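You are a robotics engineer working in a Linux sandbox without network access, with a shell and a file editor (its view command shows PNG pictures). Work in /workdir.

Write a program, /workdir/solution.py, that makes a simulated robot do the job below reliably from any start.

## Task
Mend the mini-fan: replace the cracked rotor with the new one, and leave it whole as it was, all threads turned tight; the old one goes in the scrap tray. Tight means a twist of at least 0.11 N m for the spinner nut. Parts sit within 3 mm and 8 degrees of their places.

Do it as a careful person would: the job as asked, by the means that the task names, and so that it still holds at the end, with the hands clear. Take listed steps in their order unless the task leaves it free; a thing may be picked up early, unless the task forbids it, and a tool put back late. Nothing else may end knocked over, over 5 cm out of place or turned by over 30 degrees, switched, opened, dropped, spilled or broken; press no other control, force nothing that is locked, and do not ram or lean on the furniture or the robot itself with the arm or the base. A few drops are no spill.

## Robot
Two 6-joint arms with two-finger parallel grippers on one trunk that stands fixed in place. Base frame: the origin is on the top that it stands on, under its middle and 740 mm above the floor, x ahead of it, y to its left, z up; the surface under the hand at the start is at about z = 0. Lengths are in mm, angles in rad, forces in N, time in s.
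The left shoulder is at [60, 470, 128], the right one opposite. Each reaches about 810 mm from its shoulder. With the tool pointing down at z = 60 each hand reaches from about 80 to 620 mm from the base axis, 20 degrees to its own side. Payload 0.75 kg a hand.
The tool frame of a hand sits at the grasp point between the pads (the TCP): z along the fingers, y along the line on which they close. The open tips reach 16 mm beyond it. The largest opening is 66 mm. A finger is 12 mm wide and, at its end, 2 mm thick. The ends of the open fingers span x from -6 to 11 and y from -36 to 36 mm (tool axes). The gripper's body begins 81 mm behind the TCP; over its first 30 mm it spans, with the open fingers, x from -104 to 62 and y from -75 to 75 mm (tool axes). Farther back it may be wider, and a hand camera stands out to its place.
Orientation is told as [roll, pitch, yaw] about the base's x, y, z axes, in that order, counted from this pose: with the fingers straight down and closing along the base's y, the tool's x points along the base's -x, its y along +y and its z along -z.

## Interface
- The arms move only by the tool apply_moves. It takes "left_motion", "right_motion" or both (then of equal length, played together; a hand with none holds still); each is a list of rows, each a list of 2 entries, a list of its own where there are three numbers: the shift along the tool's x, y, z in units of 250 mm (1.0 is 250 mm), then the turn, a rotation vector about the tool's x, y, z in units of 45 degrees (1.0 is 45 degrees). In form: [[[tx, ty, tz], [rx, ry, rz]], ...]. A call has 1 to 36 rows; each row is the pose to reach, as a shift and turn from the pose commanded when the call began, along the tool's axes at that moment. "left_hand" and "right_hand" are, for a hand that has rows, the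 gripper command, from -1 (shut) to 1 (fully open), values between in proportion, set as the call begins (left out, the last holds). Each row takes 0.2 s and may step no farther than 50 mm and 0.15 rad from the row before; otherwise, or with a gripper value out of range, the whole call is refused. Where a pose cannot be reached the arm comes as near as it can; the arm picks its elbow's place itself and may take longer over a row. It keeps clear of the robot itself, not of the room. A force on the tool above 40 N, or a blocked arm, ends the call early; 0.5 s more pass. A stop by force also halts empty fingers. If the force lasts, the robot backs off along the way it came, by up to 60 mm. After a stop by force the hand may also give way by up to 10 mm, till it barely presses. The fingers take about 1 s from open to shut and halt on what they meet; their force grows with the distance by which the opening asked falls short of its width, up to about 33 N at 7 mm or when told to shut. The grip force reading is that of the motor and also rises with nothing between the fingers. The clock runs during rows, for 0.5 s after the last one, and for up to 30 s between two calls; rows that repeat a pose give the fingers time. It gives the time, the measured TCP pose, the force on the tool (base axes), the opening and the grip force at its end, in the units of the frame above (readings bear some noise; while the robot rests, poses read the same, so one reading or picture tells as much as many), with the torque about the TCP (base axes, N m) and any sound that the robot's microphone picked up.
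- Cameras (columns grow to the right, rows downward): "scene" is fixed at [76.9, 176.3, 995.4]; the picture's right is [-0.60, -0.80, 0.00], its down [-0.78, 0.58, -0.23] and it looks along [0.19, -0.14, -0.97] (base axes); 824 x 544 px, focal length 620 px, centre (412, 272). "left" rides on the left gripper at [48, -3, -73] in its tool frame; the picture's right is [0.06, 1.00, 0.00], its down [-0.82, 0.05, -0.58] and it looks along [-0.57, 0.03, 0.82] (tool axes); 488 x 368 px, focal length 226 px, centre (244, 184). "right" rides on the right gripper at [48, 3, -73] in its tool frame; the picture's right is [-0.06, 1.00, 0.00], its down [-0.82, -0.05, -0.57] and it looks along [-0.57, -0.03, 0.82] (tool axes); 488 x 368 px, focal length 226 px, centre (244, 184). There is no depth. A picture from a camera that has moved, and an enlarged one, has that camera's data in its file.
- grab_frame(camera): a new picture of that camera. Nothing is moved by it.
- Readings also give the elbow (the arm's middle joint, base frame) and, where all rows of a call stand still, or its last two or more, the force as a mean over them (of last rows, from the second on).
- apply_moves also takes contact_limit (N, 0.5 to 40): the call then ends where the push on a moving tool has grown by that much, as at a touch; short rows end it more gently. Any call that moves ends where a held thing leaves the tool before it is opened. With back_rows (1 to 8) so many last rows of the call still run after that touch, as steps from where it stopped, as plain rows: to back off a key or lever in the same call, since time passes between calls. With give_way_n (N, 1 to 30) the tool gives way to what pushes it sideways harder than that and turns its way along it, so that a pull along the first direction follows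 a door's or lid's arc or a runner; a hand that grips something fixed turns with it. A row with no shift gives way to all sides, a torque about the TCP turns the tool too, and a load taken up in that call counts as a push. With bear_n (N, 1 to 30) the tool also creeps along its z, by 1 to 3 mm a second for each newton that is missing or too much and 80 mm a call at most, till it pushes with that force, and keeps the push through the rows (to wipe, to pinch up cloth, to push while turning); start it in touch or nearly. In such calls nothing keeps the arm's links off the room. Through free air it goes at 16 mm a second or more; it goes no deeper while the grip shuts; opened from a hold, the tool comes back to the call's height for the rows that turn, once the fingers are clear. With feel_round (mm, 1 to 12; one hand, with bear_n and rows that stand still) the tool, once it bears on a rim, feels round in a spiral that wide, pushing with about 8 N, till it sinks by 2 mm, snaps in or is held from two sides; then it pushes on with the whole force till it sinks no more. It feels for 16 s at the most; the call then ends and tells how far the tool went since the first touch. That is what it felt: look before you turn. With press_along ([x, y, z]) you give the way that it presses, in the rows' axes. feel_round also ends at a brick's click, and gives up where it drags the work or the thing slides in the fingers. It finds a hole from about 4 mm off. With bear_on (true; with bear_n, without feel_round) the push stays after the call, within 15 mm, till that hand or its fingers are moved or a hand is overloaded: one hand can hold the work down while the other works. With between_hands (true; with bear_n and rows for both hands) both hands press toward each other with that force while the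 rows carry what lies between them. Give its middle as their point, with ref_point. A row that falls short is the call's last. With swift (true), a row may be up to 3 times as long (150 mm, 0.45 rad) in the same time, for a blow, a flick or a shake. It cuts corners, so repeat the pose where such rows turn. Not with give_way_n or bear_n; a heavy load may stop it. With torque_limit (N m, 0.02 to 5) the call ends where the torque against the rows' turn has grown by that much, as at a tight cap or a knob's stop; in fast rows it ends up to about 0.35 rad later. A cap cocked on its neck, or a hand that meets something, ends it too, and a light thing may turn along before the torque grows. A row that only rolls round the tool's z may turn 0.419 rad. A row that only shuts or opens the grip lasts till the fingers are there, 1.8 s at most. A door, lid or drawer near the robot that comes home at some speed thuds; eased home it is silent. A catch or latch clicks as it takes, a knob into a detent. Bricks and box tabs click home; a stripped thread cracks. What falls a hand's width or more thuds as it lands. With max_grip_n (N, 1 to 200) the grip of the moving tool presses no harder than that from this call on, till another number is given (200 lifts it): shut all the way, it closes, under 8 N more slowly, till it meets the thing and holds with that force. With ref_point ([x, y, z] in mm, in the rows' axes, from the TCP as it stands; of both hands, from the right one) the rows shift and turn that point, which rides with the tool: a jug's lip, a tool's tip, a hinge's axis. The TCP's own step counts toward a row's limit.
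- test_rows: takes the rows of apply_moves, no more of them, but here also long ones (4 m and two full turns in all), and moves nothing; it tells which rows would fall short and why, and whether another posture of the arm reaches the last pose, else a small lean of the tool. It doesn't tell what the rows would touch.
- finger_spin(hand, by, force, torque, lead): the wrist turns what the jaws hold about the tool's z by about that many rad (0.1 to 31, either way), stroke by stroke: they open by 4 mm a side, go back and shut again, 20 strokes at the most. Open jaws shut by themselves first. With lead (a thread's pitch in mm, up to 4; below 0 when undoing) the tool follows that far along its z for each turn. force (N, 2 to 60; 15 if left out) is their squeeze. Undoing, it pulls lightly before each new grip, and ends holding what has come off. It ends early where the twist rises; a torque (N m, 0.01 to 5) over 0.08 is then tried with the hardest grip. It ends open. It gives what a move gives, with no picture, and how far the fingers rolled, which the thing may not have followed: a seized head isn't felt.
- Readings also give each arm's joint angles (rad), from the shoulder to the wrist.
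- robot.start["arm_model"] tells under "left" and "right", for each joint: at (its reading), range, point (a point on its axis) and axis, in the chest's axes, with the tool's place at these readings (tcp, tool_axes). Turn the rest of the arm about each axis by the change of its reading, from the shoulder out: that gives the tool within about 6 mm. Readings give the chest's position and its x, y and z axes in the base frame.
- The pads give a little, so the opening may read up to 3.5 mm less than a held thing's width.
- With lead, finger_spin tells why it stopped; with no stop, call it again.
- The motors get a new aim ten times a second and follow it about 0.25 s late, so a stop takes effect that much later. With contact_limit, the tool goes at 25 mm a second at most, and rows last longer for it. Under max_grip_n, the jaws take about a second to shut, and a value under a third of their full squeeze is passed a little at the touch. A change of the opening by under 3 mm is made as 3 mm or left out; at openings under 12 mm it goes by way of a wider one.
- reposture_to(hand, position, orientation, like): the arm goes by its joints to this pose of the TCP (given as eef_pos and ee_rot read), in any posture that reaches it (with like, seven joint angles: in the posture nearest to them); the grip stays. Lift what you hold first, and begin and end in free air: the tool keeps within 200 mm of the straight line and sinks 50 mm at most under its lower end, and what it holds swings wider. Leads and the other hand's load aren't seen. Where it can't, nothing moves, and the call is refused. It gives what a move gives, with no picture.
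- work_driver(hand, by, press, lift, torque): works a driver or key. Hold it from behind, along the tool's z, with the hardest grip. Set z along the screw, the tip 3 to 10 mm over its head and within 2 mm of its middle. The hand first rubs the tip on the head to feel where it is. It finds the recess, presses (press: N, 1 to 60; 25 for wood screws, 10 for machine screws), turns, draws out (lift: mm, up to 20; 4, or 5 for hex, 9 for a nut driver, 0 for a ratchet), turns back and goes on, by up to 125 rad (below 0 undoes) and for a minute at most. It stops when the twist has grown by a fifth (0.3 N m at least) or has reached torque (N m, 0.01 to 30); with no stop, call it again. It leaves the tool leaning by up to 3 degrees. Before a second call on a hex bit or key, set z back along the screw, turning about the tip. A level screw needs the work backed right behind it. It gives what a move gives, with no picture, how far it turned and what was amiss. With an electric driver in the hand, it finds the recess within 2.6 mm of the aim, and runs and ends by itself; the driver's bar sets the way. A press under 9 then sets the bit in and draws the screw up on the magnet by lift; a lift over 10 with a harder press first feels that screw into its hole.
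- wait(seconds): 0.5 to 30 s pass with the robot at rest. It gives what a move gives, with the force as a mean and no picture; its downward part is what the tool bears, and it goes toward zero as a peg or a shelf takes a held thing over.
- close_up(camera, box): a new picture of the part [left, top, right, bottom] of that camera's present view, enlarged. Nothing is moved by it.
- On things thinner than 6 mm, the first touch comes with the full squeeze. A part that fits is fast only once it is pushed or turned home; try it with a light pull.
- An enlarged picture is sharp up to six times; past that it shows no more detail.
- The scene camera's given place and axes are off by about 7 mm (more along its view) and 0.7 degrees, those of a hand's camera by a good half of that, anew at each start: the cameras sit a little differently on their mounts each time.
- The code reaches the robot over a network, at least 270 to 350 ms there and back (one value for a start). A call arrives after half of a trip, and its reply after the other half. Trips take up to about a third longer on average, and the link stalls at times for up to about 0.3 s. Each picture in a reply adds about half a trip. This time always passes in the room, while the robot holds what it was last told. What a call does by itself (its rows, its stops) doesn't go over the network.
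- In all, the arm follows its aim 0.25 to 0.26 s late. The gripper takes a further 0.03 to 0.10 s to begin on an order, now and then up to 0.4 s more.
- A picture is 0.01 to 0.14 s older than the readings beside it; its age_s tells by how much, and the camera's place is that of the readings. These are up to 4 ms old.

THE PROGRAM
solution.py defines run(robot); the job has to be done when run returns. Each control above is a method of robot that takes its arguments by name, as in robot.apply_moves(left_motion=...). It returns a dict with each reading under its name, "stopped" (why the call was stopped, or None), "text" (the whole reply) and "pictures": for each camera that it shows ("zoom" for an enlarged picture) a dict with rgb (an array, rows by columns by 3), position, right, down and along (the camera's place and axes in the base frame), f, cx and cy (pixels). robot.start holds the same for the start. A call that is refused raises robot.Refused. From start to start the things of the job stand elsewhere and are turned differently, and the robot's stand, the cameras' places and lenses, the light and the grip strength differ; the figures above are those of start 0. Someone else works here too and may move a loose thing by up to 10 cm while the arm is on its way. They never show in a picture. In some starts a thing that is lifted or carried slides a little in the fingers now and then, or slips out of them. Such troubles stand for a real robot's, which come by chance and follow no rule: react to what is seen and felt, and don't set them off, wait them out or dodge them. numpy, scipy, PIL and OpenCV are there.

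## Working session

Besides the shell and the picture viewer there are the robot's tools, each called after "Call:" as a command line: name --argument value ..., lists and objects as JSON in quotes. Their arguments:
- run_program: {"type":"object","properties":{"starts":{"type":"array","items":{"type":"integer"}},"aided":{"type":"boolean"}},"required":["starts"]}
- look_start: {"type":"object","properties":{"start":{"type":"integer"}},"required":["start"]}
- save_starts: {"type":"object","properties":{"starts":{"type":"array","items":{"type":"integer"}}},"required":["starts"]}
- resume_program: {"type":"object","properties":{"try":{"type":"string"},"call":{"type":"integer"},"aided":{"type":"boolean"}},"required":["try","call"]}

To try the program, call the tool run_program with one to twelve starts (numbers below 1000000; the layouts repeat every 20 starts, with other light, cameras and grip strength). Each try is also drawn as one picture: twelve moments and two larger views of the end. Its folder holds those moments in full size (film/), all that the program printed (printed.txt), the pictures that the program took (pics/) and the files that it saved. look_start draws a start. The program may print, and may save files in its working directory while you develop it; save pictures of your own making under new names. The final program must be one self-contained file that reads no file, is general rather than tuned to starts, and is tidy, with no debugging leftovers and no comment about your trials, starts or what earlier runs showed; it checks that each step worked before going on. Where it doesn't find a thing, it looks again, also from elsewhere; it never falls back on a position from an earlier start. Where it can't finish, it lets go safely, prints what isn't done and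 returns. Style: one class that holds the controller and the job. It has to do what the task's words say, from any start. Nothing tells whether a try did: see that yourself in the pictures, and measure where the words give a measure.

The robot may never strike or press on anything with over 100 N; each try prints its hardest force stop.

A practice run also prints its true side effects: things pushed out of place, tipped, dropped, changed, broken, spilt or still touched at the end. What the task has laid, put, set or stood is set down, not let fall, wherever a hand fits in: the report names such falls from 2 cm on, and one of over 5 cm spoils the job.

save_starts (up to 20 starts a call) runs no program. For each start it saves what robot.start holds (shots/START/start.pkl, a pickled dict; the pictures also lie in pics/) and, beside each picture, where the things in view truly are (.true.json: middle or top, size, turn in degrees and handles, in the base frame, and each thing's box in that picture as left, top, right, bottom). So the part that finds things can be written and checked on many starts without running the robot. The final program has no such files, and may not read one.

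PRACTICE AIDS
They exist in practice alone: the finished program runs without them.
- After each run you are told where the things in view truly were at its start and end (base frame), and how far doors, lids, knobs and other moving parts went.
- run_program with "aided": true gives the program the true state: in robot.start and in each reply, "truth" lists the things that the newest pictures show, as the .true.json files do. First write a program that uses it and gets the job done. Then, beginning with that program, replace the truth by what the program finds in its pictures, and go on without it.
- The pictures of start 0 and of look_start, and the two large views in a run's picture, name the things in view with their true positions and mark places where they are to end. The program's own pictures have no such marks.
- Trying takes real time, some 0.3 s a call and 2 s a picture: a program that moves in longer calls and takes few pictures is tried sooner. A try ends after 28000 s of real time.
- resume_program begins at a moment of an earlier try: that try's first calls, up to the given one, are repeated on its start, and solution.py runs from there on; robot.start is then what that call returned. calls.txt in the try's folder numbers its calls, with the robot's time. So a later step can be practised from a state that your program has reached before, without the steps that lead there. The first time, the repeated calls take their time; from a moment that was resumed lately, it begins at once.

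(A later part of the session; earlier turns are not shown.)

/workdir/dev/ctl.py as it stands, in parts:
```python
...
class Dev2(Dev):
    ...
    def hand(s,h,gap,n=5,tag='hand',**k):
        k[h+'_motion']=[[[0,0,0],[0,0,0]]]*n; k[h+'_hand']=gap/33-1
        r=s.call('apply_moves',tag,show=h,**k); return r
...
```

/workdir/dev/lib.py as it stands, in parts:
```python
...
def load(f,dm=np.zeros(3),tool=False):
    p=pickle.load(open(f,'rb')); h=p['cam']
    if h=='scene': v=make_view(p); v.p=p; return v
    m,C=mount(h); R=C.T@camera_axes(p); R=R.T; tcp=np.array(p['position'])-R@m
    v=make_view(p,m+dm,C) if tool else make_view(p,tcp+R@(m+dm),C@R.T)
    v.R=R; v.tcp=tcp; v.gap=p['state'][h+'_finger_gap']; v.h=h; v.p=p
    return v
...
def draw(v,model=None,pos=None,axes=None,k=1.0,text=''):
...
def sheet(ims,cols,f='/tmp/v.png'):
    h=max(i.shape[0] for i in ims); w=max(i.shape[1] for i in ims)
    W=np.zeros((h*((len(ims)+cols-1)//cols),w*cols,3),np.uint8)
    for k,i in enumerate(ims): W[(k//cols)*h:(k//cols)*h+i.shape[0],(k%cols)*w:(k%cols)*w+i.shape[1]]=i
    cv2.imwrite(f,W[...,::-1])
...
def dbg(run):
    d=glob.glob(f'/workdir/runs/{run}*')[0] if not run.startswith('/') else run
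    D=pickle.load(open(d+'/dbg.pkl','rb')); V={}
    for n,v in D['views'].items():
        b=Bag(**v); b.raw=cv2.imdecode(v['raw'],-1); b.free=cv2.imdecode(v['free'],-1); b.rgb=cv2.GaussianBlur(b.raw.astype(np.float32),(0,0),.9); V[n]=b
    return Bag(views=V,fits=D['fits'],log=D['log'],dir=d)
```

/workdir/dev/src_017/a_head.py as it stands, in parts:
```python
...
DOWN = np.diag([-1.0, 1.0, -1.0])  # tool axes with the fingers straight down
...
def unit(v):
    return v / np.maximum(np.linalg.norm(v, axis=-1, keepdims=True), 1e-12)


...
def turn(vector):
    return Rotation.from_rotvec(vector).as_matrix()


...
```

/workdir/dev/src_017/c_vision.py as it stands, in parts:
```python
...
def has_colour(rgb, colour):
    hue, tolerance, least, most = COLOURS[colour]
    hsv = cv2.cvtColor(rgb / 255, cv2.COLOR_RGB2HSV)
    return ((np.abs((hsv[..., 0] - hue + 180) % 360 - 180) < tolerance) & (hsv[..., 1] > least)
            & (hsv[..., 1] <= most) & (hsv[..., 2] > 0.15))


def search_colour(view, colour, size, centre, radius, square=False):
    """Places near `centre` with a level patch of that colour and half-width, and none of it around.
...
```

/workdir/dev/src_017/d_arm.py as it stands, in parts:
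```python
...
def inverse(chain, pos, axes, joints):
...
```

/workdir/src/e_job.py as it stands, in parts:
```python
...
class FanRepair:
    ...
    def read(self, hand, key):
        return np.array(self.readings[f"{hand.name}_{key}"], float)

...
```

View /tmp/v.png

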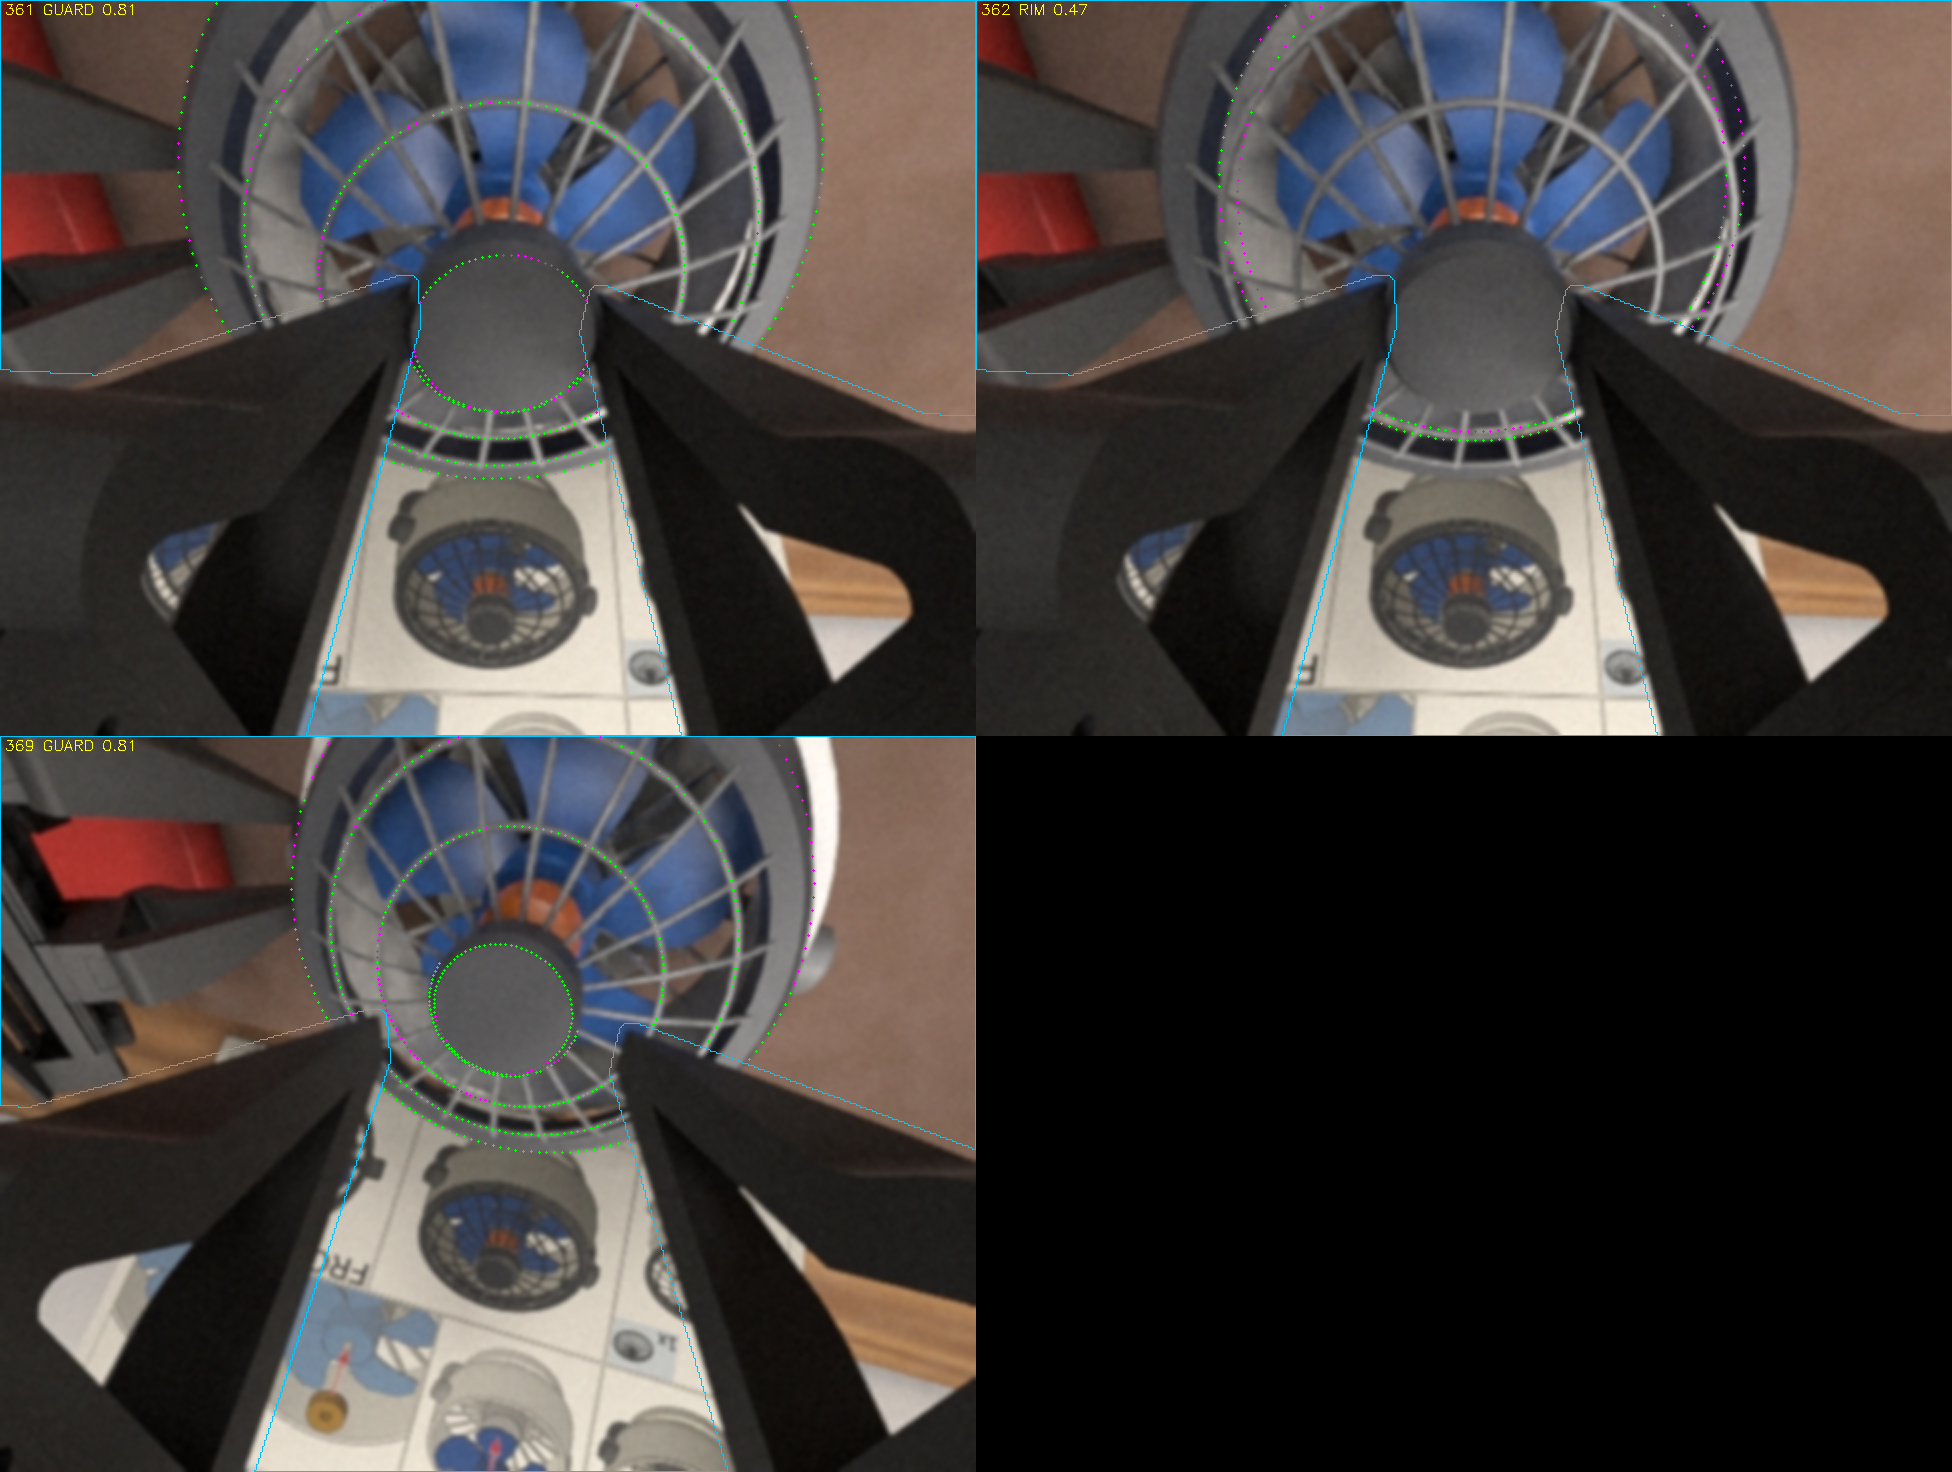

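```bash
cd /workdir && grep -n -A10 'def dbg' dev/lib.py; sed -i "s|glob.glob(f'/workdir/runs/{\([a-z]*\)}\*/dbg.pkl')|(glob.glob(f'/workdir/runs/{\1}/dbg.pkl') or glob.glob(f'/workdir/runs/{\1}*/dbg.pkl'))|" dev/lib.py; grep -n -A3 'def dbg' dev/lib.py
```

```text
107:def dbg(run):
108-    d=glob.glob(f'/workdir/runs/{run}*')[0] if not run.startswith('/') else run
109-    D=pickle.load(open(d+'/dbg.pkl','rb')); V={}
110-    for n,v in D['views'].items():
111-        b=Bag(**v); b.raw=cv2.imdecode(v['raw'],-1); b.free=cv2.imdecode(v['free'],-1); b.rgb=cv2.GaussianBlur(b.raw.astype(np.float32),(0,0),.9); V[n]=b
112-    return Bag(views=V,fits=D['fits'],log=D['log'],dir=d)
107:def dbg(run):
108-    d=glob.glob(f'/workdir/runs/{run}*')[0] if not run.startswith('/') else run
109-    D=pickle.load(open(d+'/dbg.pkl','rb')); V={}
110-    for n,v in D['views'].items():
```

```bash
cd /workdir && sed -i "108s|.*|    d=(glob.glob(f'/workdir/runs/{run}') or sorted(glob.glob(f'/workdir/runs/{run}*')))[0] if not run.startswith('/') else run|" dev/lib.py; cat > dev/t1.py <<'E'
exec(open('/workdir/dev/lib.py').read())
ims=[]
for r,ns,c in (('030_start1',(325,326),(335,-221,28)),('030_start18',(309,310,318),(354,-125,28)),('027',(395,396),(355,-177,28))):
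    D=dbg(r)
    for n in ns:
        v=D.views[n]; print(r,n,[(round(s,2),p) for s,p in search_colour(v,'red',90,np.array(c,float),140,True)][:2])
        im=draw(v,k=488/v.rgb.shape[1],text=f'{r} {n}'); m=cv2.resize(has_colour(v.rgb,'red').astype(np.uint8)*255,im.shape[1::-1])
        ims+=[im,np.dstack([m]*3)]
sheet(ims,4)
E
python3 dev/t1.py
```

```text
030_start1 325 [(0.15, array([ 361.  , -211.25,   28.  ])), (0.13, array([ 270.  , -211.25,   28.  ]))]
030_start1 326 [(0.25, array([ 357.75, -224.25,   28.  ])), (0.19, array([ 266.75, -217.75,   28.  ]))]
030_start18 309 [(0.14, array([ 386.5, -131.5,   28. ])), (0.11, array([ 295.5, -131.5,   28. ]))]
030_start18 310 [(0.59, array([ 354. , -118.5,   28. ])), (0.31, array([354. , -27.5,  28. ]))]
030_start18 318 [(0.37, array([ 373.5, -131.5,   28. ])), (0.18, array([ 282.5, -131.5,   28. ]))]
027 395 [(0.07, array([ 426.5, -229. ,   28. ])), (0.07, array([ 273.75, -225.75,   28.  ]))]
027 396 [(0.59, array([ 355., -177.,   28.])), (0.34, array([355., -86.,  28.]))]
```

View /tmp/v.png

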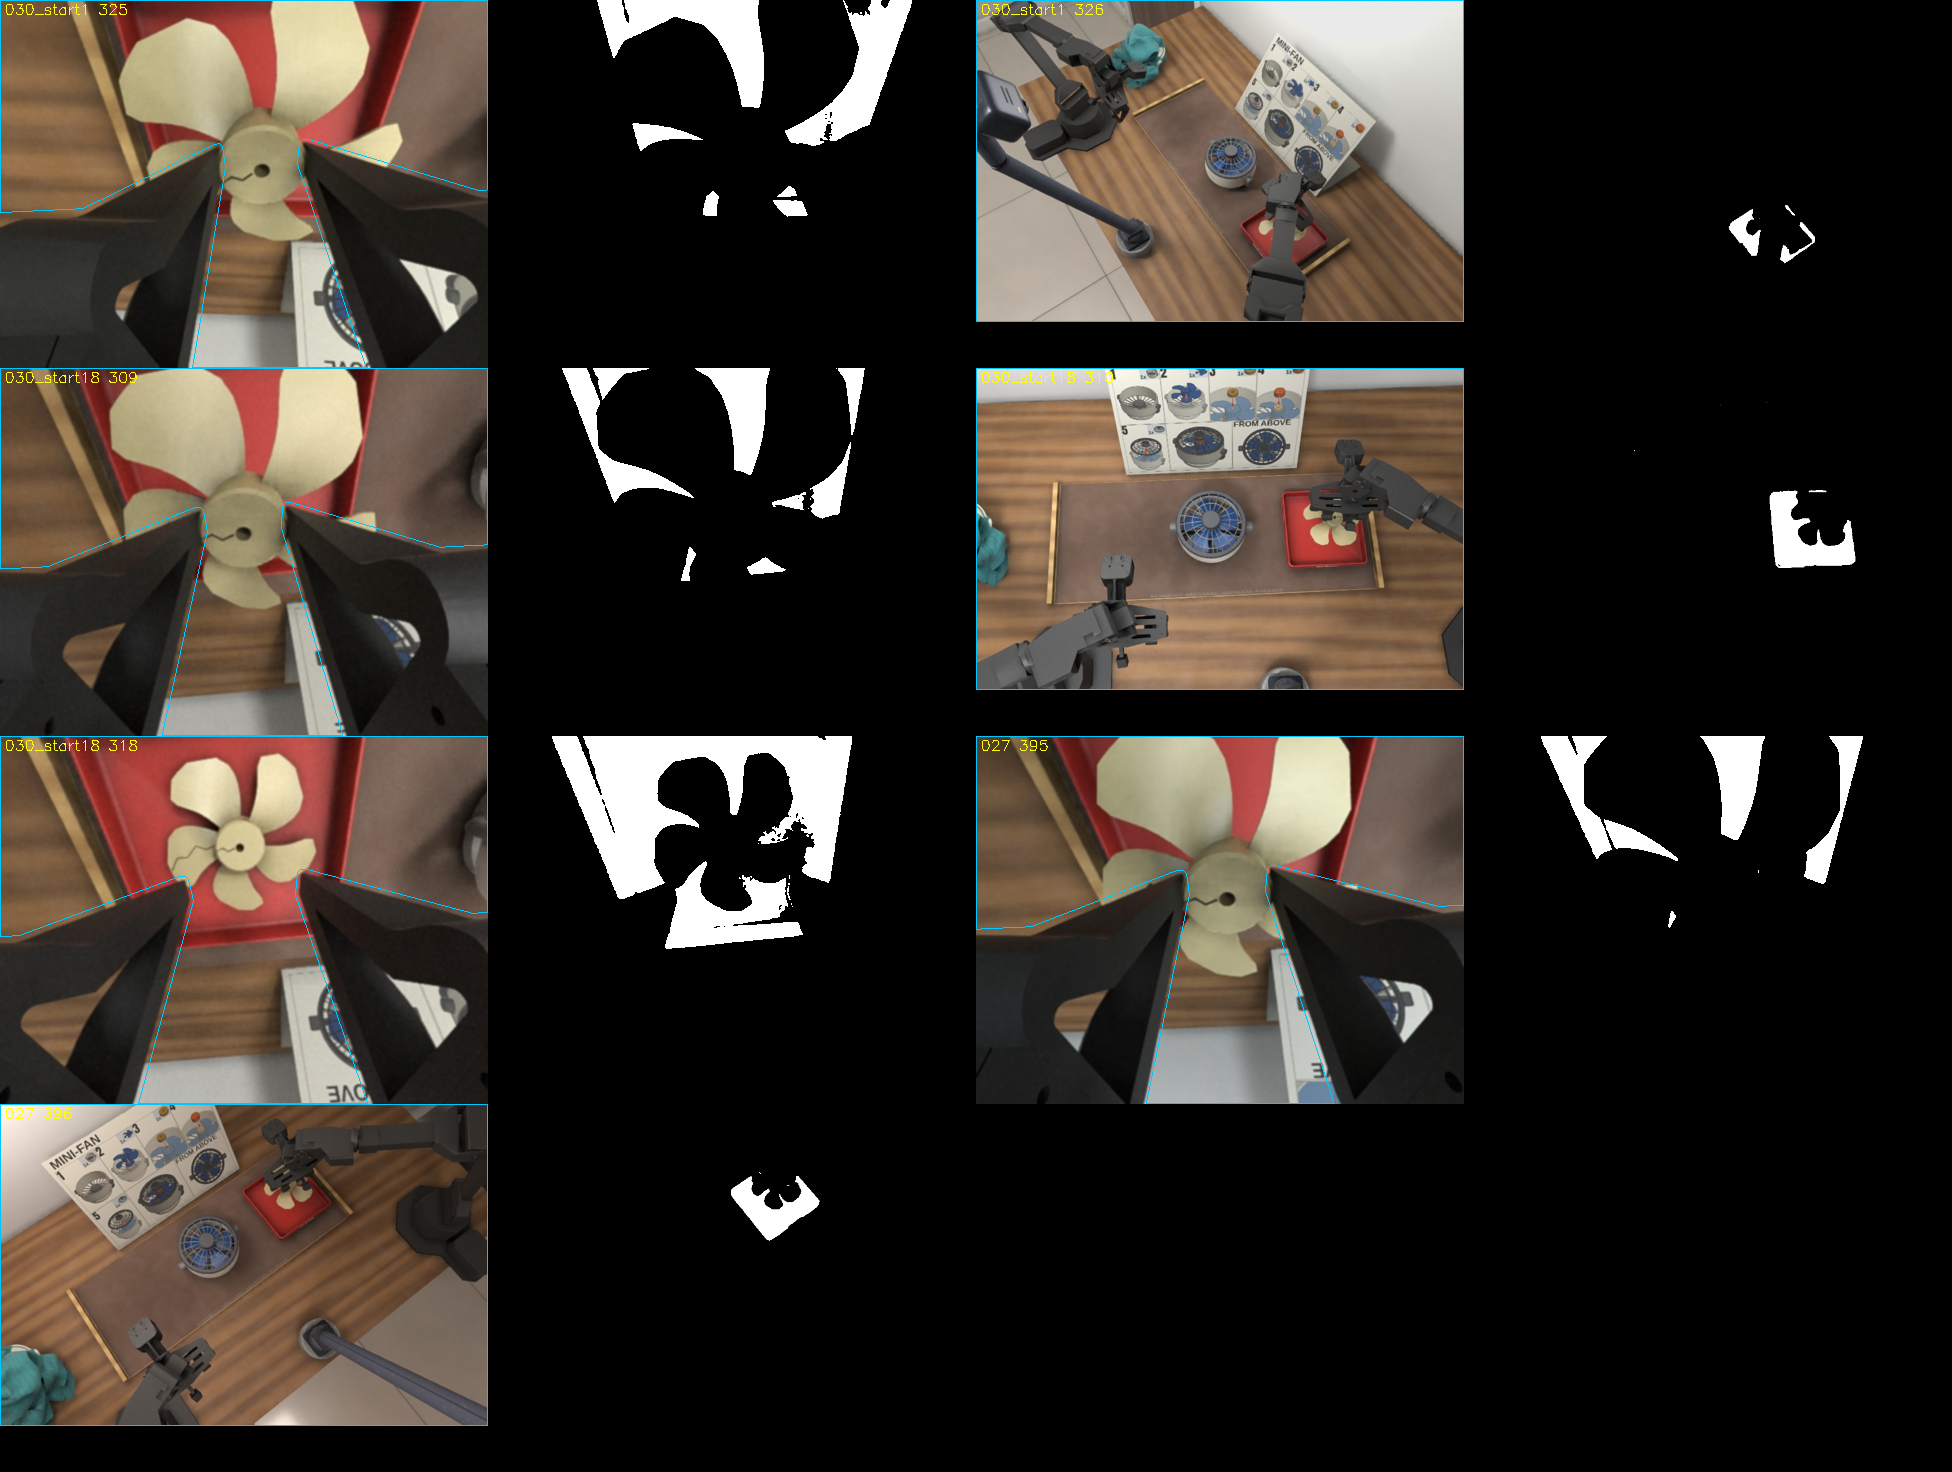

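```bash
cd /workdir && cat > dev/lag.py <<'E'
exec(open('/workdir/dev/lib.py').read()); exec(open('/workdir/src/d_arm.py').read())
def recon(run,h):
    d=f'/workdir/runs/{run}'; D=pickle.load(open(d+'/dbg.pkl','rb'))
    st=pickle.load(open(d+'/state_survey.pkl','rb'))['vars']; hand=st[h]; ch=hand.chain; r0=st['readings']
    def pose(r): return np.array(r[h+'_eef_pos']),Rotation.from_euler('xyz',r[h+'_ee_rot']).as_matrix()@DOWN
    def J(r): return inverse(ch,*pose(r),np.array(r[h+'_joint angles'])[ch.moving])
    P,A=pose(r0); q=J(r0); out=[]; ok=True
    for n,c,k,r in D['log']:
        if c!='apply_moves': continue
        rows=k.get(h+'_motion'); s=r['stopped'] or ''
        if rows:
            last=rows[-1]; P1,A1=P+A@(np.array(last[0])*250),A@turn(np.array(last[1])*np.pi/4)
            if 'line' in s:
                i=int(s.split()[3])-1; a=P+A@(np.array(rows[i-1][0])*250) if i else P; b=P+A@(np.array(rows[i][0])*250); u=unit(b-a); p,ax=pose(r); P1,A1=a+u*(u@(p-a)),ax
            P,A=P1,A1
            if 'bear_n' in k or any('out of reach' in a for a in r): ok=False
        if 'measured one' in s: P,A=pose(r); ok=True
        q1=J(r)
        if rows and ok: out.append(dict(n=n,q=q1,dq=q1-q,lag=inverse(ch,P,A,q1)-q1,rows=len(rows),F=r[h+'_ft_force'],stop=s,p=pose(r)[0],gap=r[h+'_finger_gap']))
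        q=q1
    return out
if __name__=='__main__':
    import matplotlib; matplotlib.use('Agg'); import matplotlib.pyplot as plt
E
python3 -c "import matplotlib" ; cat > dev/t2.py <<'E'
exec(open('/workdir/dev/lag.py').read().split("if __name__")[0])
np.set_printoptions(precision=0,suppress=True)
for run,h in (('030_start1','left'),):
    for o in recon(run,h):
        if o['rows']>1 and (o['n']<45 or 92<o['n']<160): print(o['n'],o['rows'],'p',o['p'],'dq',o['dq'][:5]*1e3,'lag',o['lag'][:5]*1e3,'F',np.array(o['F']),o['stop'][:20])
E
python3 dev/t2.py
```

```text
1 13 p [128. 290. 204.] dq [ 166. -789. 1100.   -2. -344.] lag [-5. -4.  4.  2. -2.] F [ 2. -3.  2.] 
8 17 p [354.  44. 156.] dq [ -242.  1195. -1285.     5.   137.] lag [-2.  7. -5. -1. -1.] F [-4.  7. -2.] 
9 3 p [357.  44. 161.] dq [ -2.  -7.  -6. -11.  -5.] lag [ -1. -36.   2.   0. -11.] F [ 2. -4. -1.] 
11 3 p [357.  41. 155.] dq [-12.  11.  -1.  36.  -8.] lag [-2.  4.  1.  0. -8.] F [-5.  6. -2.] 
20 3 p [358.  42. 165.] dq [  2.   0. -39.  -6.  46.] lag [ 3.  5. -5. -4.  3.] F [-4.  7. -3.] 
22 3 p [358.  41. 158.] dq [  1.   3.  20.   2. -25.] lag [  3.   3.  21.   3. -15.] F [ 0. -2.  3.] 
23 3 p [356.  42. 149.] dq [  0.   0.  29.   4. -16.] lag [  2. -35.   7.  -1.  -7.] F [ 5. -6.  0.] 
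24 3 p [356.  43. 153.] dq [ 0. -4. -7. -1. 12.] lag [  2. -31.  -5.  -8.  -4.] F [-1.  1. -4.] 
26 5 p [359.  42. 136.] dq [ -0.  -8.  70.  -8. -81.] lag [  3. -25.  -7.  -1.   3.] F [ 5. -8.  2.] 
28 5 p [358.  44. 144.] dq [  1.  -1. -23.  -1.  26.] lag [  2. -24. -12.   0.   3.] F [-1.  3. -3.] 
31 4 p [357.  43. 173.] dq [   0.   14. -120.    3.  110.] lag [ 1.  6. -5. -3. -1.] F [-6.  7. -3.] 
32 16 p [119. 240. 176.] dq [  357. -1033.  1336.   -11.  -339.] lag [ -3. -12.   5.   5.   8.] F [ 2. -4.  0.] 
33 7 p [119. 240.  78.] dq [  -3.  143.  229.    5. -348.] lag [-10.  18.   4.  12.  -1.] F [-1. -0.  1.] 
35 4 p [117. 240.  68.] dq [ -4.  21.  17.  14. -36.] lag [-8. 15.  7.  8. -6.] F [-0. -0.  2.] 
36 17 p [119. 239.  47.] dq [ -6.  52.  38.   5. -94.] lag [  1. -11.  11.  -0.   0.] F [ 0. -2.  0.] stopped in row 11 (l
37 2 p [118. 242.  47.] dq [-0. -0. -0. -1. 13.] lag [  2. -11.   8.   1. -13.] F [-1.  1. -2.] 
38 4 p [118. 241.  78.] dq [ -0. -68. -61.  -4. 133.] lag [  2. -30.   4.  -2. -10.] F [-0.  0. -4.] 
39 5 p [118. 242. 141.] dq [   1.  -99. -143.   -3.  244.] lag [  1. -31.   5.  -2. -11.] F [-1. -0. -3.] 
40 16 p [356.  41. 131.] dq [ -341.   990. -1286.    -6.   308.] lag [ -9. -17.  21.   4. -19.] F [-4.  7. -2.] 
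43 2 p [357.  41. 131.] dq [-3.  3. -4.  2.  2.] lag [ -6. -20.  25.   3. -21.] F [-3.  4. -1.] 
94 5 p [353.  44. 125.] dq [ 0. -2. -7.  1. 17.] lag [ -4. -54.  14.   1. -14.] F [ 0. -1. -1.] 
97 6 p [354.  43. 145.] dq [ -0.   2. -72.   0.  63.] lag [ -4. -14.  14.   1. -10.] F [-3.  5. -2.] 
98 5 p [354.  43. 146.] dq [-0.  4. -9.  1. 11.] lag [ -3. -18.  22.   1. -20.] F [-3.  5. -2.] 
99 9 p [239. 152. 142.] dq [  91. -542.  834.  -10. -288.] lag [  2. -39.  21.   1. -20.] F [ 3. -4.  1.] 
100 6 p [235. 150.  60.] dq [  15.  110.  153.   -3. -257.] lag [ -2.   3.  12.   4. -15.] F [-0.  0.  2.] 
102 5 p [235. 149.  49.] dq [ -2.  10.  26.   6. -52.] lag [ -8.  -1.  19.   6. -22.] F [ 0. -1.  1.] 
103 17 p [236. 149.  27.] dq [ -2.  44.  24.   1. -69.] lag [ -1. -10.  14.   0.  -5.] F [ 0. -1.  3.] stopped in row 11 (l
104 2 p [235. 151.  27.] dq [-1.  1. -1.  4. 13.] lag [  0. -11.   9.  -4. -17.] F [-1.  2. -2.] 
105 4 p [235. 151.  56.] dq [  1. -52. -41.  -4.  99.] lag [ -1. -31.   1.  -1. -11.] F [-0.  1. -3.] 
106 6 p [234. 150. 134.] dq [   1. -105. -142.   -2.  245.] lag [ -1. -33.   5.  -4. -10.] F [-1.  0. -3.] 
107 10 p [354.  42. 131.] dq [ -94.  546. -824.  -10.  278.] lag [ -0.  -7.  11.  -3. -14.] F [-5.  6. -2.] 
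110 7 p [355.  39. 107.] dq [ -1.  15.  55.   6. -76.] lag [ -2.  -9.  32.   1. -30.] F [-1. -1.  2.] 
111 3 p [355.  41. 103.] dq [ -1.  -1.  15.  -5. -12.] lag [ -2. -48.  33.  -4. -26.] F [ 4. -7.  1.] 
112 3 p [355.  42. 103.] dq [-0. -2.  3. -4.  5.] lag [ -1. -48.  31.  -1. -19.] F [ 3. -4. -0.] 
113 3 p [354.  43. 102.] dq [-2. -2.  5. 12.  0.] lag [  1. -47.  26.  -4. -19.] F [ 4. -7.  0.] 
115 2 p [353.  43. 102.] dq [ 0. -0.  1.  0. -0.] lag [  2. -45.  23.  -7. -18.] F [-0. -1.  1.] 
116 8 p [353.  44. 143.] dq [   1.   -9. -121.   -5.  137.] lag [  2. -49.  12.  -2. -13.] F [-1.  1. -3.] 
119 3 p [355.  42. 134.] dq [  6.  -4.  41. -14. -56.] lag [  3. -48.  26.  -0. -23.] F [ 4. -8.  1.] 
122 7 p [356.  41. 109.] dq [ -8.   6.  75.  19. -86.] lag [ -0.  -4.  24.  -3. -22.] F [-1.  0.  1.] 
123 3 p [357.  43. 106.] dq [  0.   1.   8. -11.  -6.] lag [ -1.  -1.  19.  -5. -17.] F [ 1. -1.  2.] 
125 8 p [357.  44. 132.] dq [  2.   1. -93.  -6. 105.] lag [ -1. -51.  16.   0. -15.] F [-1.  1. -3.] 
126 3 p [357.  44. 133.] dq [-1. -0. -4.  1.  6.] lag [  0. -51.  10.  -1. -10.] F [-1.  0. -3.] 
127 11 p [240. 209. 142.] dq [   1. -723. 1016.    4. -325.] lag [  1. -29.  26.   0. -26.] F [ 3. -3.  1.] 
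128 6 p [238. 212.  56.] dq [  -1.  127.  173.    5. -287.] lag [  1.  19.   8.  -5. -19.] F [ 0. -2.  2.] 
130 4 p [240. 211.  43.] dq [  1.  39.   0.  -8. -25.] lag [ -1.  10.   7.  -5. -21.] F [-1.  0.  1.] 
131 16 p [239. 209.  24.] dq [  1.  40.  27.   8. -77.] lag [-4. -6.  9.  0. -2.] F [-1.  1.  7.] stopped in row 10 (l
132 2 p [239. 209.  25.] dq [-1. -0. -1.  1.  3.] lag [-4. -6.  3. -1. -5.] F [-1.  2. -2.] 
133 4 p [240. 208.  52.] dq [  1. -54. -44.  -3. 102.] lag [ -5. -26.   1.  -1.  -5.] F [ 0.  1. -3.] 
134 6 p [239. 208. 133.] dq [   1. -126. -150.   -2.  277.] lag [ -6. -27.  -2.  -4.  -1.] F [ 1. -1. -4.] 
135 11 p [356.  42. 130.] dq [    1.   704. -1021.    -5.   327.] lag [  1. -10.  21.   1. -16.] F [-3.  6. -2.] 
138 8 p [357.  40.  96.] dq [  -4.    3.  110.   12. -133.] lag [ -3.  -4.  26.   1. -15.] F [ 0. -2.  2.] 
139 3 p [356.  43.  94.] dq [  2.   3.   0. -11.  12.] lag [  1. -43.  29.   1. -14.] F [ 3. -4.  0.] 
140 3 p [356.  41.  94.] dq [  0.  -2.   3.   9. -11.] lag [  1. -43.  26.   4. -17.] F [ 2. -4.  0.] 
141 3 p [355.  42.  95.] dq [ 0. -1.  1. -2.  4.] lag [  1. -42.  26.  -3.  -9.] F [ 2. -3.  0.] 
143 11 p [354.  42. 146.] dq [   0.   -1. -170.    0.  186.] lag [ -2. -57.  27.   2. -19.] F [ 0.  1. -4.] 
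144 3 p [354.  42. 150.] dq [  0.   1. -13.   0.  12.] lag [ -3. -58.  26.   2. -17.] F [ 0.  0. -4.] 
145 13 p [129. -28. 150.] dq [467. -94. 161.  -5. -89.] lag [  4. -11.  17.   5. -12.] F [-1.  8. -2.] 
146 6 p [130. -34.  64.] dq [  -2.   61.  183.    2. -257.] lag [ -1. -10.  35.   8. -19.] F [-0. -3.  2.] 
147 3 p [129. -30.  62.] dq [ 0.  2.  7.  2. 10.] lag [ -1. -49.  40.   9. -17.] F [ 1. -4. -0.] 
149 4 p [129. -29.  51.] dq [ -1.  -1.  38.   1. -50.] lag [ -0.  -4.  27.  10. -14.] F [ 0. -1.  2.] 
150 16 p [129. -30.  29.] dq [ -0.  27.  28.   1. -57.] lag [  3. -18.  32.   0. -14.] F [-0.  2. -0.] stopped in row 11 (l
151 2 p [130. -30.  31.] dq [-0.  0. -7. -0.  9.] lag [  4. -18.  33.   0. -23.] F [ 0.  5. -1.] 
152 4 p [130. -30.  54.] dq [ -0. -23. -40.  -0.  70.] lag [  4. -47.  22.   1.  -9.] F [ 1. -0. -2.] 
153 6 p [129. -29. 134.] dq [   2.  -60. -166.   -1.  226.] lag [  2. -46.  20.   1.  -9.] F [-0.  0. -2.] 
154 21 p [378. 303. 131.] dq [-965. -479.  723.   21. -229.] lag [ -3.  -4.   6. -22.  -3.] F [-4.  2. -2.] 
155 4 p [383. 304.  99.] dq [   3.   42.   60.  -20. -110.] lag [  2.  -4.  28. -27. -17.] F [ 2. -1.  2.] 
157 4 p [384. 309.  56.] dq [ -36.   78.   58.   43. -113.] lag [-12.   0.  21. -17. -10.] F [ 1. -2.  2.] 
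159 5 p [385. 311.  40.] dq [ 12.  16.  39. -35. -77.] lag [ -4.  -2.  24. -25. -12.] F [ 1. -1.  2.] Traceback (most recent call last):
  File "<string>", line 1, in <module>
    import matplotlib
ModuleNotFoundError: No module named 'matplotlib'
```

```bash
cd /workdir && python3 - <<'E'
s=open('dev/lag.py').read().split("if __name__")[0]
s=s.replace("def recon(run,h):","def recon(run,h,mode=1):").replace("out=[]; ok=True","out=[]; ok=True; M=A")
s=s.replace("last=rows[-1]; P1,A1=P+A@(np.array(last[0])*250),A@turn(np.array(last[1])*np.pi/4)","B=M if mode else A; last=rows[-1]; P1,A1=P+B@(np.array(last[0])*250),turn((B if mode==1 else A)@np.array(last[1])*np.pi/4)@A")
s=s.replace("P+A@(np.array(rows[i-1]","P+B@(np.array(rows[i-1]").replace("P+A@(np.array(rows[i]","P+B@(np.array(rows[i]")
s=s.replace("        q=q1\n","        q=q1; M=pose(r)[1]\n")
open('dev/lag.py','w').write(s)
E
cat > dev/t2.py <<'E'
exec(open('/workdir/dev/lag.py').read())
np.set_printoptions(precision=0,suppress=True)
for run,h in (('030_start1','left'),):
    for o,o2 in zip(recon(run,h,1),recon(run,h,2)):
        if o['rows']>1 and (o['n']<45 or 92<o['n']<160): print(o['n'],o['rows'],'dq',o['dq'][:5]*1e3,'lag',o['lag'][:5]*1e3,o2['lag'][:5]*1e3,'F',np.array(o['F']),o['stop'][:10])
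E
python3 dev/t2.py
```

```text
1 13 dq [ 166. -789. 1100.   -2. -344.] lag [-5. -4.  4.  2. -2.] [-5. -4.  4.  2. -2.] F [ 2. -3.  2.] 
8 17 dq [ -242.  1195. -1285.     5.   137.] lag [-1.  6.  0. -1. -5.] [-1.  6.  0. -1. -5.] F [-4.  7. -2.] 
9 3 dq [ -2.  -7.  -6. -11.  -5.] lag [  0. -37.   8.   0. -16.] [  0. -37.   8.   0. -16.] F [ 2. -4. -1.] 
11 3 dq [-12.  11.  -1.  36.  -8.] lag [ -1.  -3.  18.   1. -18.] [ -1.  -3.  18.   0. -18.] F [-5.  6. -2.] 
20 3 dq [  2.   0. -39.  -6.  46.] lag [ 4. -2. 12. -4. -7.] [ 4. -3. 13. -4. -7.] F [-4.  7. -3.] 
22 3 dq [  1.   3.  20.   2. -25.] lag [  3.  -4.  37.   4. -25.] [  4.  -4.  37.   3. -25.] F [ 0. -2.  3.] 
23 3 dq [  0.   0.  29.   4. -16.] lag [  3. -43.  24.  -0. -16.] [  4. -43.  24.  -1. -16.] F [ 5. -6.  0.] 
24 3 dq [ 0. -4. -7. -1. 12.] lag [  3. -38.  11.  -8. -13.] [  3. -38.  11.  -8. -13.] F [-1.  1. -4.] 
26 5 dq [ -0.  -8.  70.  -8. -81.] lag [  4. -35.  14.  -1.  -8.] [  4. -35.  14.  -1.  -8.] F [ 5. -8.  2.] 
28 5 dq [  1.  -1. -23.  -1.  26.] lag [  3. -33.   8.   0.  -7.] [  4. -33.   8.   0.  -7.] F [-1.  3. -3.] 
31 4 dq [   0.   14. -120.    3.  110.] lag [  3.  -2.  15.  -3. -12.] [  3.  -3.  15.  -3. -12.] F [-6.  7. -3.] 
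32 16 dq [  357. -1033.  1336.   -11.  -339.] lag [ -1. -17.  13.   5.   5.] [ -1. -17.  13.   5.   5.] F [ 2. -4.  0.] 
33 7 dq [  -3.  143.  229.    5. -348.] lag [-11.  16.  11.  12.  -6.] [-11.  16.  11.  12.  -6.] F [-1. -0.  1.] 
35 4 dq [ -4.  21.  17.  14. -36.] lag [ -9.  14.  14.   8. -11.] [ -9.  14.  14.   8. -11.] F [-0. -0.  2.] 
36 17 dq [ -6.  52.  38.   5. -94.] lag [ -0. -15.  15.  -0.   0.] [ -0. -15.  15.  -0.   0.] F [ 0. -2.  0.] stopped in
37 2 dq [-0. -0. -0. -1. 13.] lag [  0. -14.  12.   1. -13.] [  0. -14.  12.   1. -13.] F [-1.  1. -2.] 
38 4 dq [ -0. -68. -61.  -4. 133.] lag [  1. -31.   5.  -1. -10.] [  1. -31.   5.  -1. -10.] F [-0.  0. -4.] 
39 5 dq [   1.  -99. -143.   -3.  244.] lag [ -1. -25.   0.  -1. -12.] [ -1. -25.   0.  -2. -12.] F [-1. -0. -3.] 
40 16 dq [ -341.   990. -1286.    -6.   308.] lag [ -8. -10.  40.   4. -45.] [ -8. -10.  40.   4. -45.] F [-4.  7. -2.] 
43 2 dq [-3.  3. -4.  2.  2.] lag [ -5. -12.  44.   3. -47.] [ -5. -12.  44.   3. -48.] F [-3.  4. -1.] 
94 5 dq [ 0. -2. -7.  1. 17.] lag [  31.   57. -145.  -87.  145.] [ -3. -46.  33.   1. -40.] F [ 0. -1. -1.] 
97 6 dq [ -0.   2. -72.   0.  63.] lag [  30.  106. -162.  -86.  158.] [ -3.  -7.  34.   1. -37.] F [-3.  5. -2.] 
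98 5 dq [-0.  4. -9.  1. 11.] lag [  17. -107.  209.  -50. -231.] [ -2. -11.  42.   1. -47.] F [-3.  5. -2.] 
99 9 dq [  91. -542.  834.  -10. -288.] lag [  45.  -90.  114.  -72. -166.] [  8. -26.  29.   1. -41.] F [ 3. -4.  1.] 
100 6 dq [  15.  110.  153.   -3. -257.] lag [  41.  -45.  112.  -81. -170.] [  4.  12.  28.   4. -39.] F [-0.  0.  2.] 
102 5 dq [ -2.  10.  26.   6. -52.] lag [  36.  -46.  119.  -82. -181.] [ -2.   8.  34.   7. -47.] F [ 0. -1.  1.] 
103 17 dq [ -2.  44.  24.   1. -69.] lag [  6. -13.  20.   0.  -7.] [  6. -13.  20.   0.  -7.] F [ 0. -1.  3.] stopped in
104 2 dq [-1.  1. -1.  4. 13.] lag [  7. -14.  14.  -4. -20.] [  7. -14.  14.  -4. -20.] F [-1.  2. -2.] 
105 4 dq [  1. -52. -41.  -4.  99.] lag [  6. -33.   3.  -2. -13.] [  6. -33.   4.  -1. -13.] F [-0.  1. -3.] 
106 6 dq [   1. -105. -142.   -2.  245.] lag [  5. -25.  -5.  -5.  -9.] [  5. -25.  -5.  -4.  -9.] F [-1.  0. -3.] 
107 10 dq [ -94.  546. -824.  -10.  278.] lag [  4.   2.  16.  -3. -28.] [  4.   2.  16.  -3. -28.] F [-5.  6. -2.] 
110 7 dq [ -1.  15.  55.   6. -76.] lag [  2.   1.  36.   2. -44.] [  3.   1.  36.   1. -44.] F [-1. -1.  2.] 
111 3 dq [ -1.  -1.  15.  -5. -12.] lag [  3. -39.  39.  -4. -41.] [  3. -39.  38.  -5. -40.] F [ 4. -7.  1.] 
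112 3 dq [-0. -2.  3. -4.  5.] lag [  3. -39.  35.   0. -33.] [  4. -39.  35.  -1. -32.] F [ 3. -4. -0.] 
113 3 dq [-2. -2.  5. 12.  0.] lag [  6. -38.  31.  -3. -33.] [  6. -38.  30.  -4. -33.] F [ 4. -7.  0.] 
115 2 dq [ 0. -0.  1.  0. -0.] lag [  6. -36.  28.  -6. -32.] [  7. -36.  28.  -7. -31.] F [-0. -1.  1.] 
116 8 dq [   1.   -9. -121.   -5.  137.] lag [  6. -34.   7.  -1. -22.] [  6. -34.   7.  -2. -22.] F [-1.  1. -3.] 
119 3 dq [  6.  -4.  41. -14. -56.] lag [  8. -35.  25.  -0. -34.] [  8. -35.  24.  -1. -34.] F [ 4. -8.  1.] 
122 7 dq [ -8.   6.  75.  19. -86.] lag [  4.   2.  35.  -2. -39.] [  4.   2.  34.  -3. -38.] F [-1.  0.  1.] 
123 3 dq [  0.   1.   8. -11.  -6.] lag [  4.   5.  30.  -4. -34.] [  4.   6.  29.  -5. -34.] F [ 1. -1.  2.] 
125 8 dq [  2.   1. -93.  -6. 105.] lag [  3. -49.  31.   1. -34.] [  3. -48.  31.   0. -34.] F [-1.  1. -3.] 
126 3 dq [-1. -0. -4.  1.  6.] lag [  4. -48.  25.  -0. -29.] [  4. -48.  25.  -1. -28.] F [-1.  0. -3.] 
127 11 dq [   1. -723. 1016.    4. -325.] lag [  9. -32.  14.   2. -11.] [ 10. -32.  13.   0. -11.] F [ 3. -3.  1.] 
128 6 dq [  -1.  127.  173.    5. -287.] lag [ 8.  3. 11. -3. -6.] [ 9.  3. 11. -5. -5.] F [ 0. -2.  2.] 
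130 4 dq [  1.  39.   0.  -8. -25.] lag [ 6. -6. 10. -3. -8.] [ 7. -6. 10. -5. -8.] F [-1.  0.  1.] 
131 16 dq [  1.  40.  27.   8. -77.] lag [  5. -13.  18.   0.  -5.] [  5. -13.  18.   0.  -5.] F [-1.  1.  7.] stopped in
132 2 dq [-1. -0. -1.  1.  3.] lag [  5. -12.  12.  -1.  -8.] [  5. -12.  12.  -1.  -8.] F [-1.  2. -2.] 
133 4 dq [  1. -54. -44.  -3. 102.] lag [  4. -32.   9.  -1.  -6.] [  4. -32.   9.  -1.  -6.] F [ 0.  1. -3.] 
134 6 dq [   1. -126. -150.   -2.  277.] lag [  3. -26.  -3.  -4.  -1.] [  3. -26.  -3.  -4.  -1.] F [ 1. -1. -4.] 
135 11 dq [    1.   704. -1021.    -5.   327.] lag [  9.  -9.  39.   1. -35.] [  9.  -9.  39.   1. -35.] F [-3.  6. -2.] 
138 8 dq [  -4.    3.  110.   12. -133.] lag [  4.  -1.  41.   1. -33.] [  4.  -1.  41.   1. -33.] F [ 0. -2.  2.] 
139 3 dq [  2.   3.   0. -11.  12.] lag [  9. -42.  46.   1. -32.] [  9. -42.  46.   1. -32.] F [ 3. -4.  0.] 
140 3 dq [  0.  -2.   3.   9. -11.] lag [  8. -42.  44.   4. -37.] [  8. -42.  44.   4. -36.] F [ 2. -4.  0.] 
141 3 dq [ 0. -1.  1. -2.  4.] lag [  8. -41.  43.  -3. -27.] [  8. -41.  43.  -3. -27.] F [ 2. -3.  0.] 
143 11 dq [   0.   -1. -170.    0.  186.] lag [  6. -52.  38.   2. -35.] [  6. -52.  38.   2. -35.] F [ 0.  1. -4.] 
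144 3 dq [  0.   1. -13.   0.  12.] lag [  5. -53.  37.   2. -33.] [  5. -53.  37.   1. -33.] F [ 0.  0. -4.] 
145 13 dq [467. -94. 161.  -5. -89.] lag [ 11.  -5.  15.   5. -17.] [ 11.  -5.  15.   5. -17.] F [-1.  8. -2.] 
146 6 dq [  -2.   61.  183.    2. -257.] lag [  5.  -4.  34.   8. -24.] [  5.  -4.  34.   8. -24.] F [-0. -3.  2.] 
147 3 dq [ 0.  2.  7.  2. 10.] lag [  5. -44.  40.  10. -23.] [  5. -44.  40.   9. -22.] F [ 1. -4. -0.] 
149 4 dq [ -1.  -1.  38.   1. -50.] lag [  5.  -1.  31.  11. -22.] [  6.  -1.  31.  11. -22.] F [ 0. -1.  2.] 
150 16 dq [ -0.  27.  28.   1. -57.] lag [  9. -18.  32.   0. -14.] [  9. -18.  32.   0. -14.] F [-0.  2. -0.] stopped in
151 2 dq [-0.  0. -7. -0.  9.] lag [  9. -18.  32.   0. -23.] [  9. -18.  32.   0. -23.] F [ 0.  5. -1.] 
152 4 dq [ -0. -23. -40.  -0.  70.] lag [  9. -46.  19.   1.  -8.] [  9. -46.  19.   1.  -8.] F [ 1. -0. -2.] 
153 6 dq [   2.  -60. -166.   -1.  226.] lag [  8. -33.  -1.   1.  -0.] [  8. -33.  -1.   1.  -0.] F [-0.  0. -2.] 
154 21 dq [-965. -479.  723.   21. -229.] lag [  8. -11. -22. -22.  31.] [  8. -11. -21. -22.  31.] F [-4.  2. -2.] 
155 4 dq [   3.   42.   60.  -20. -110.] lag [ 16. -15.   4. -26.  18.] [ 16. -15.   5. -26.  18.] F [ 2. -1.  2.] 
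157 4 dq [ -36.   78.   58.   43. -113.] lag [  5. -14.   2. -17.  23.] [  5. -15.   3. -17.  23.] F [ 1. -2.  2.] 
159 5 dq [ 12.  16.  39. -35. -77.] lag [ 13. -18.   5. -25.  22.] [ 13. -18.   5. -25.  22.] F [ 1. -1.  2.] 
```

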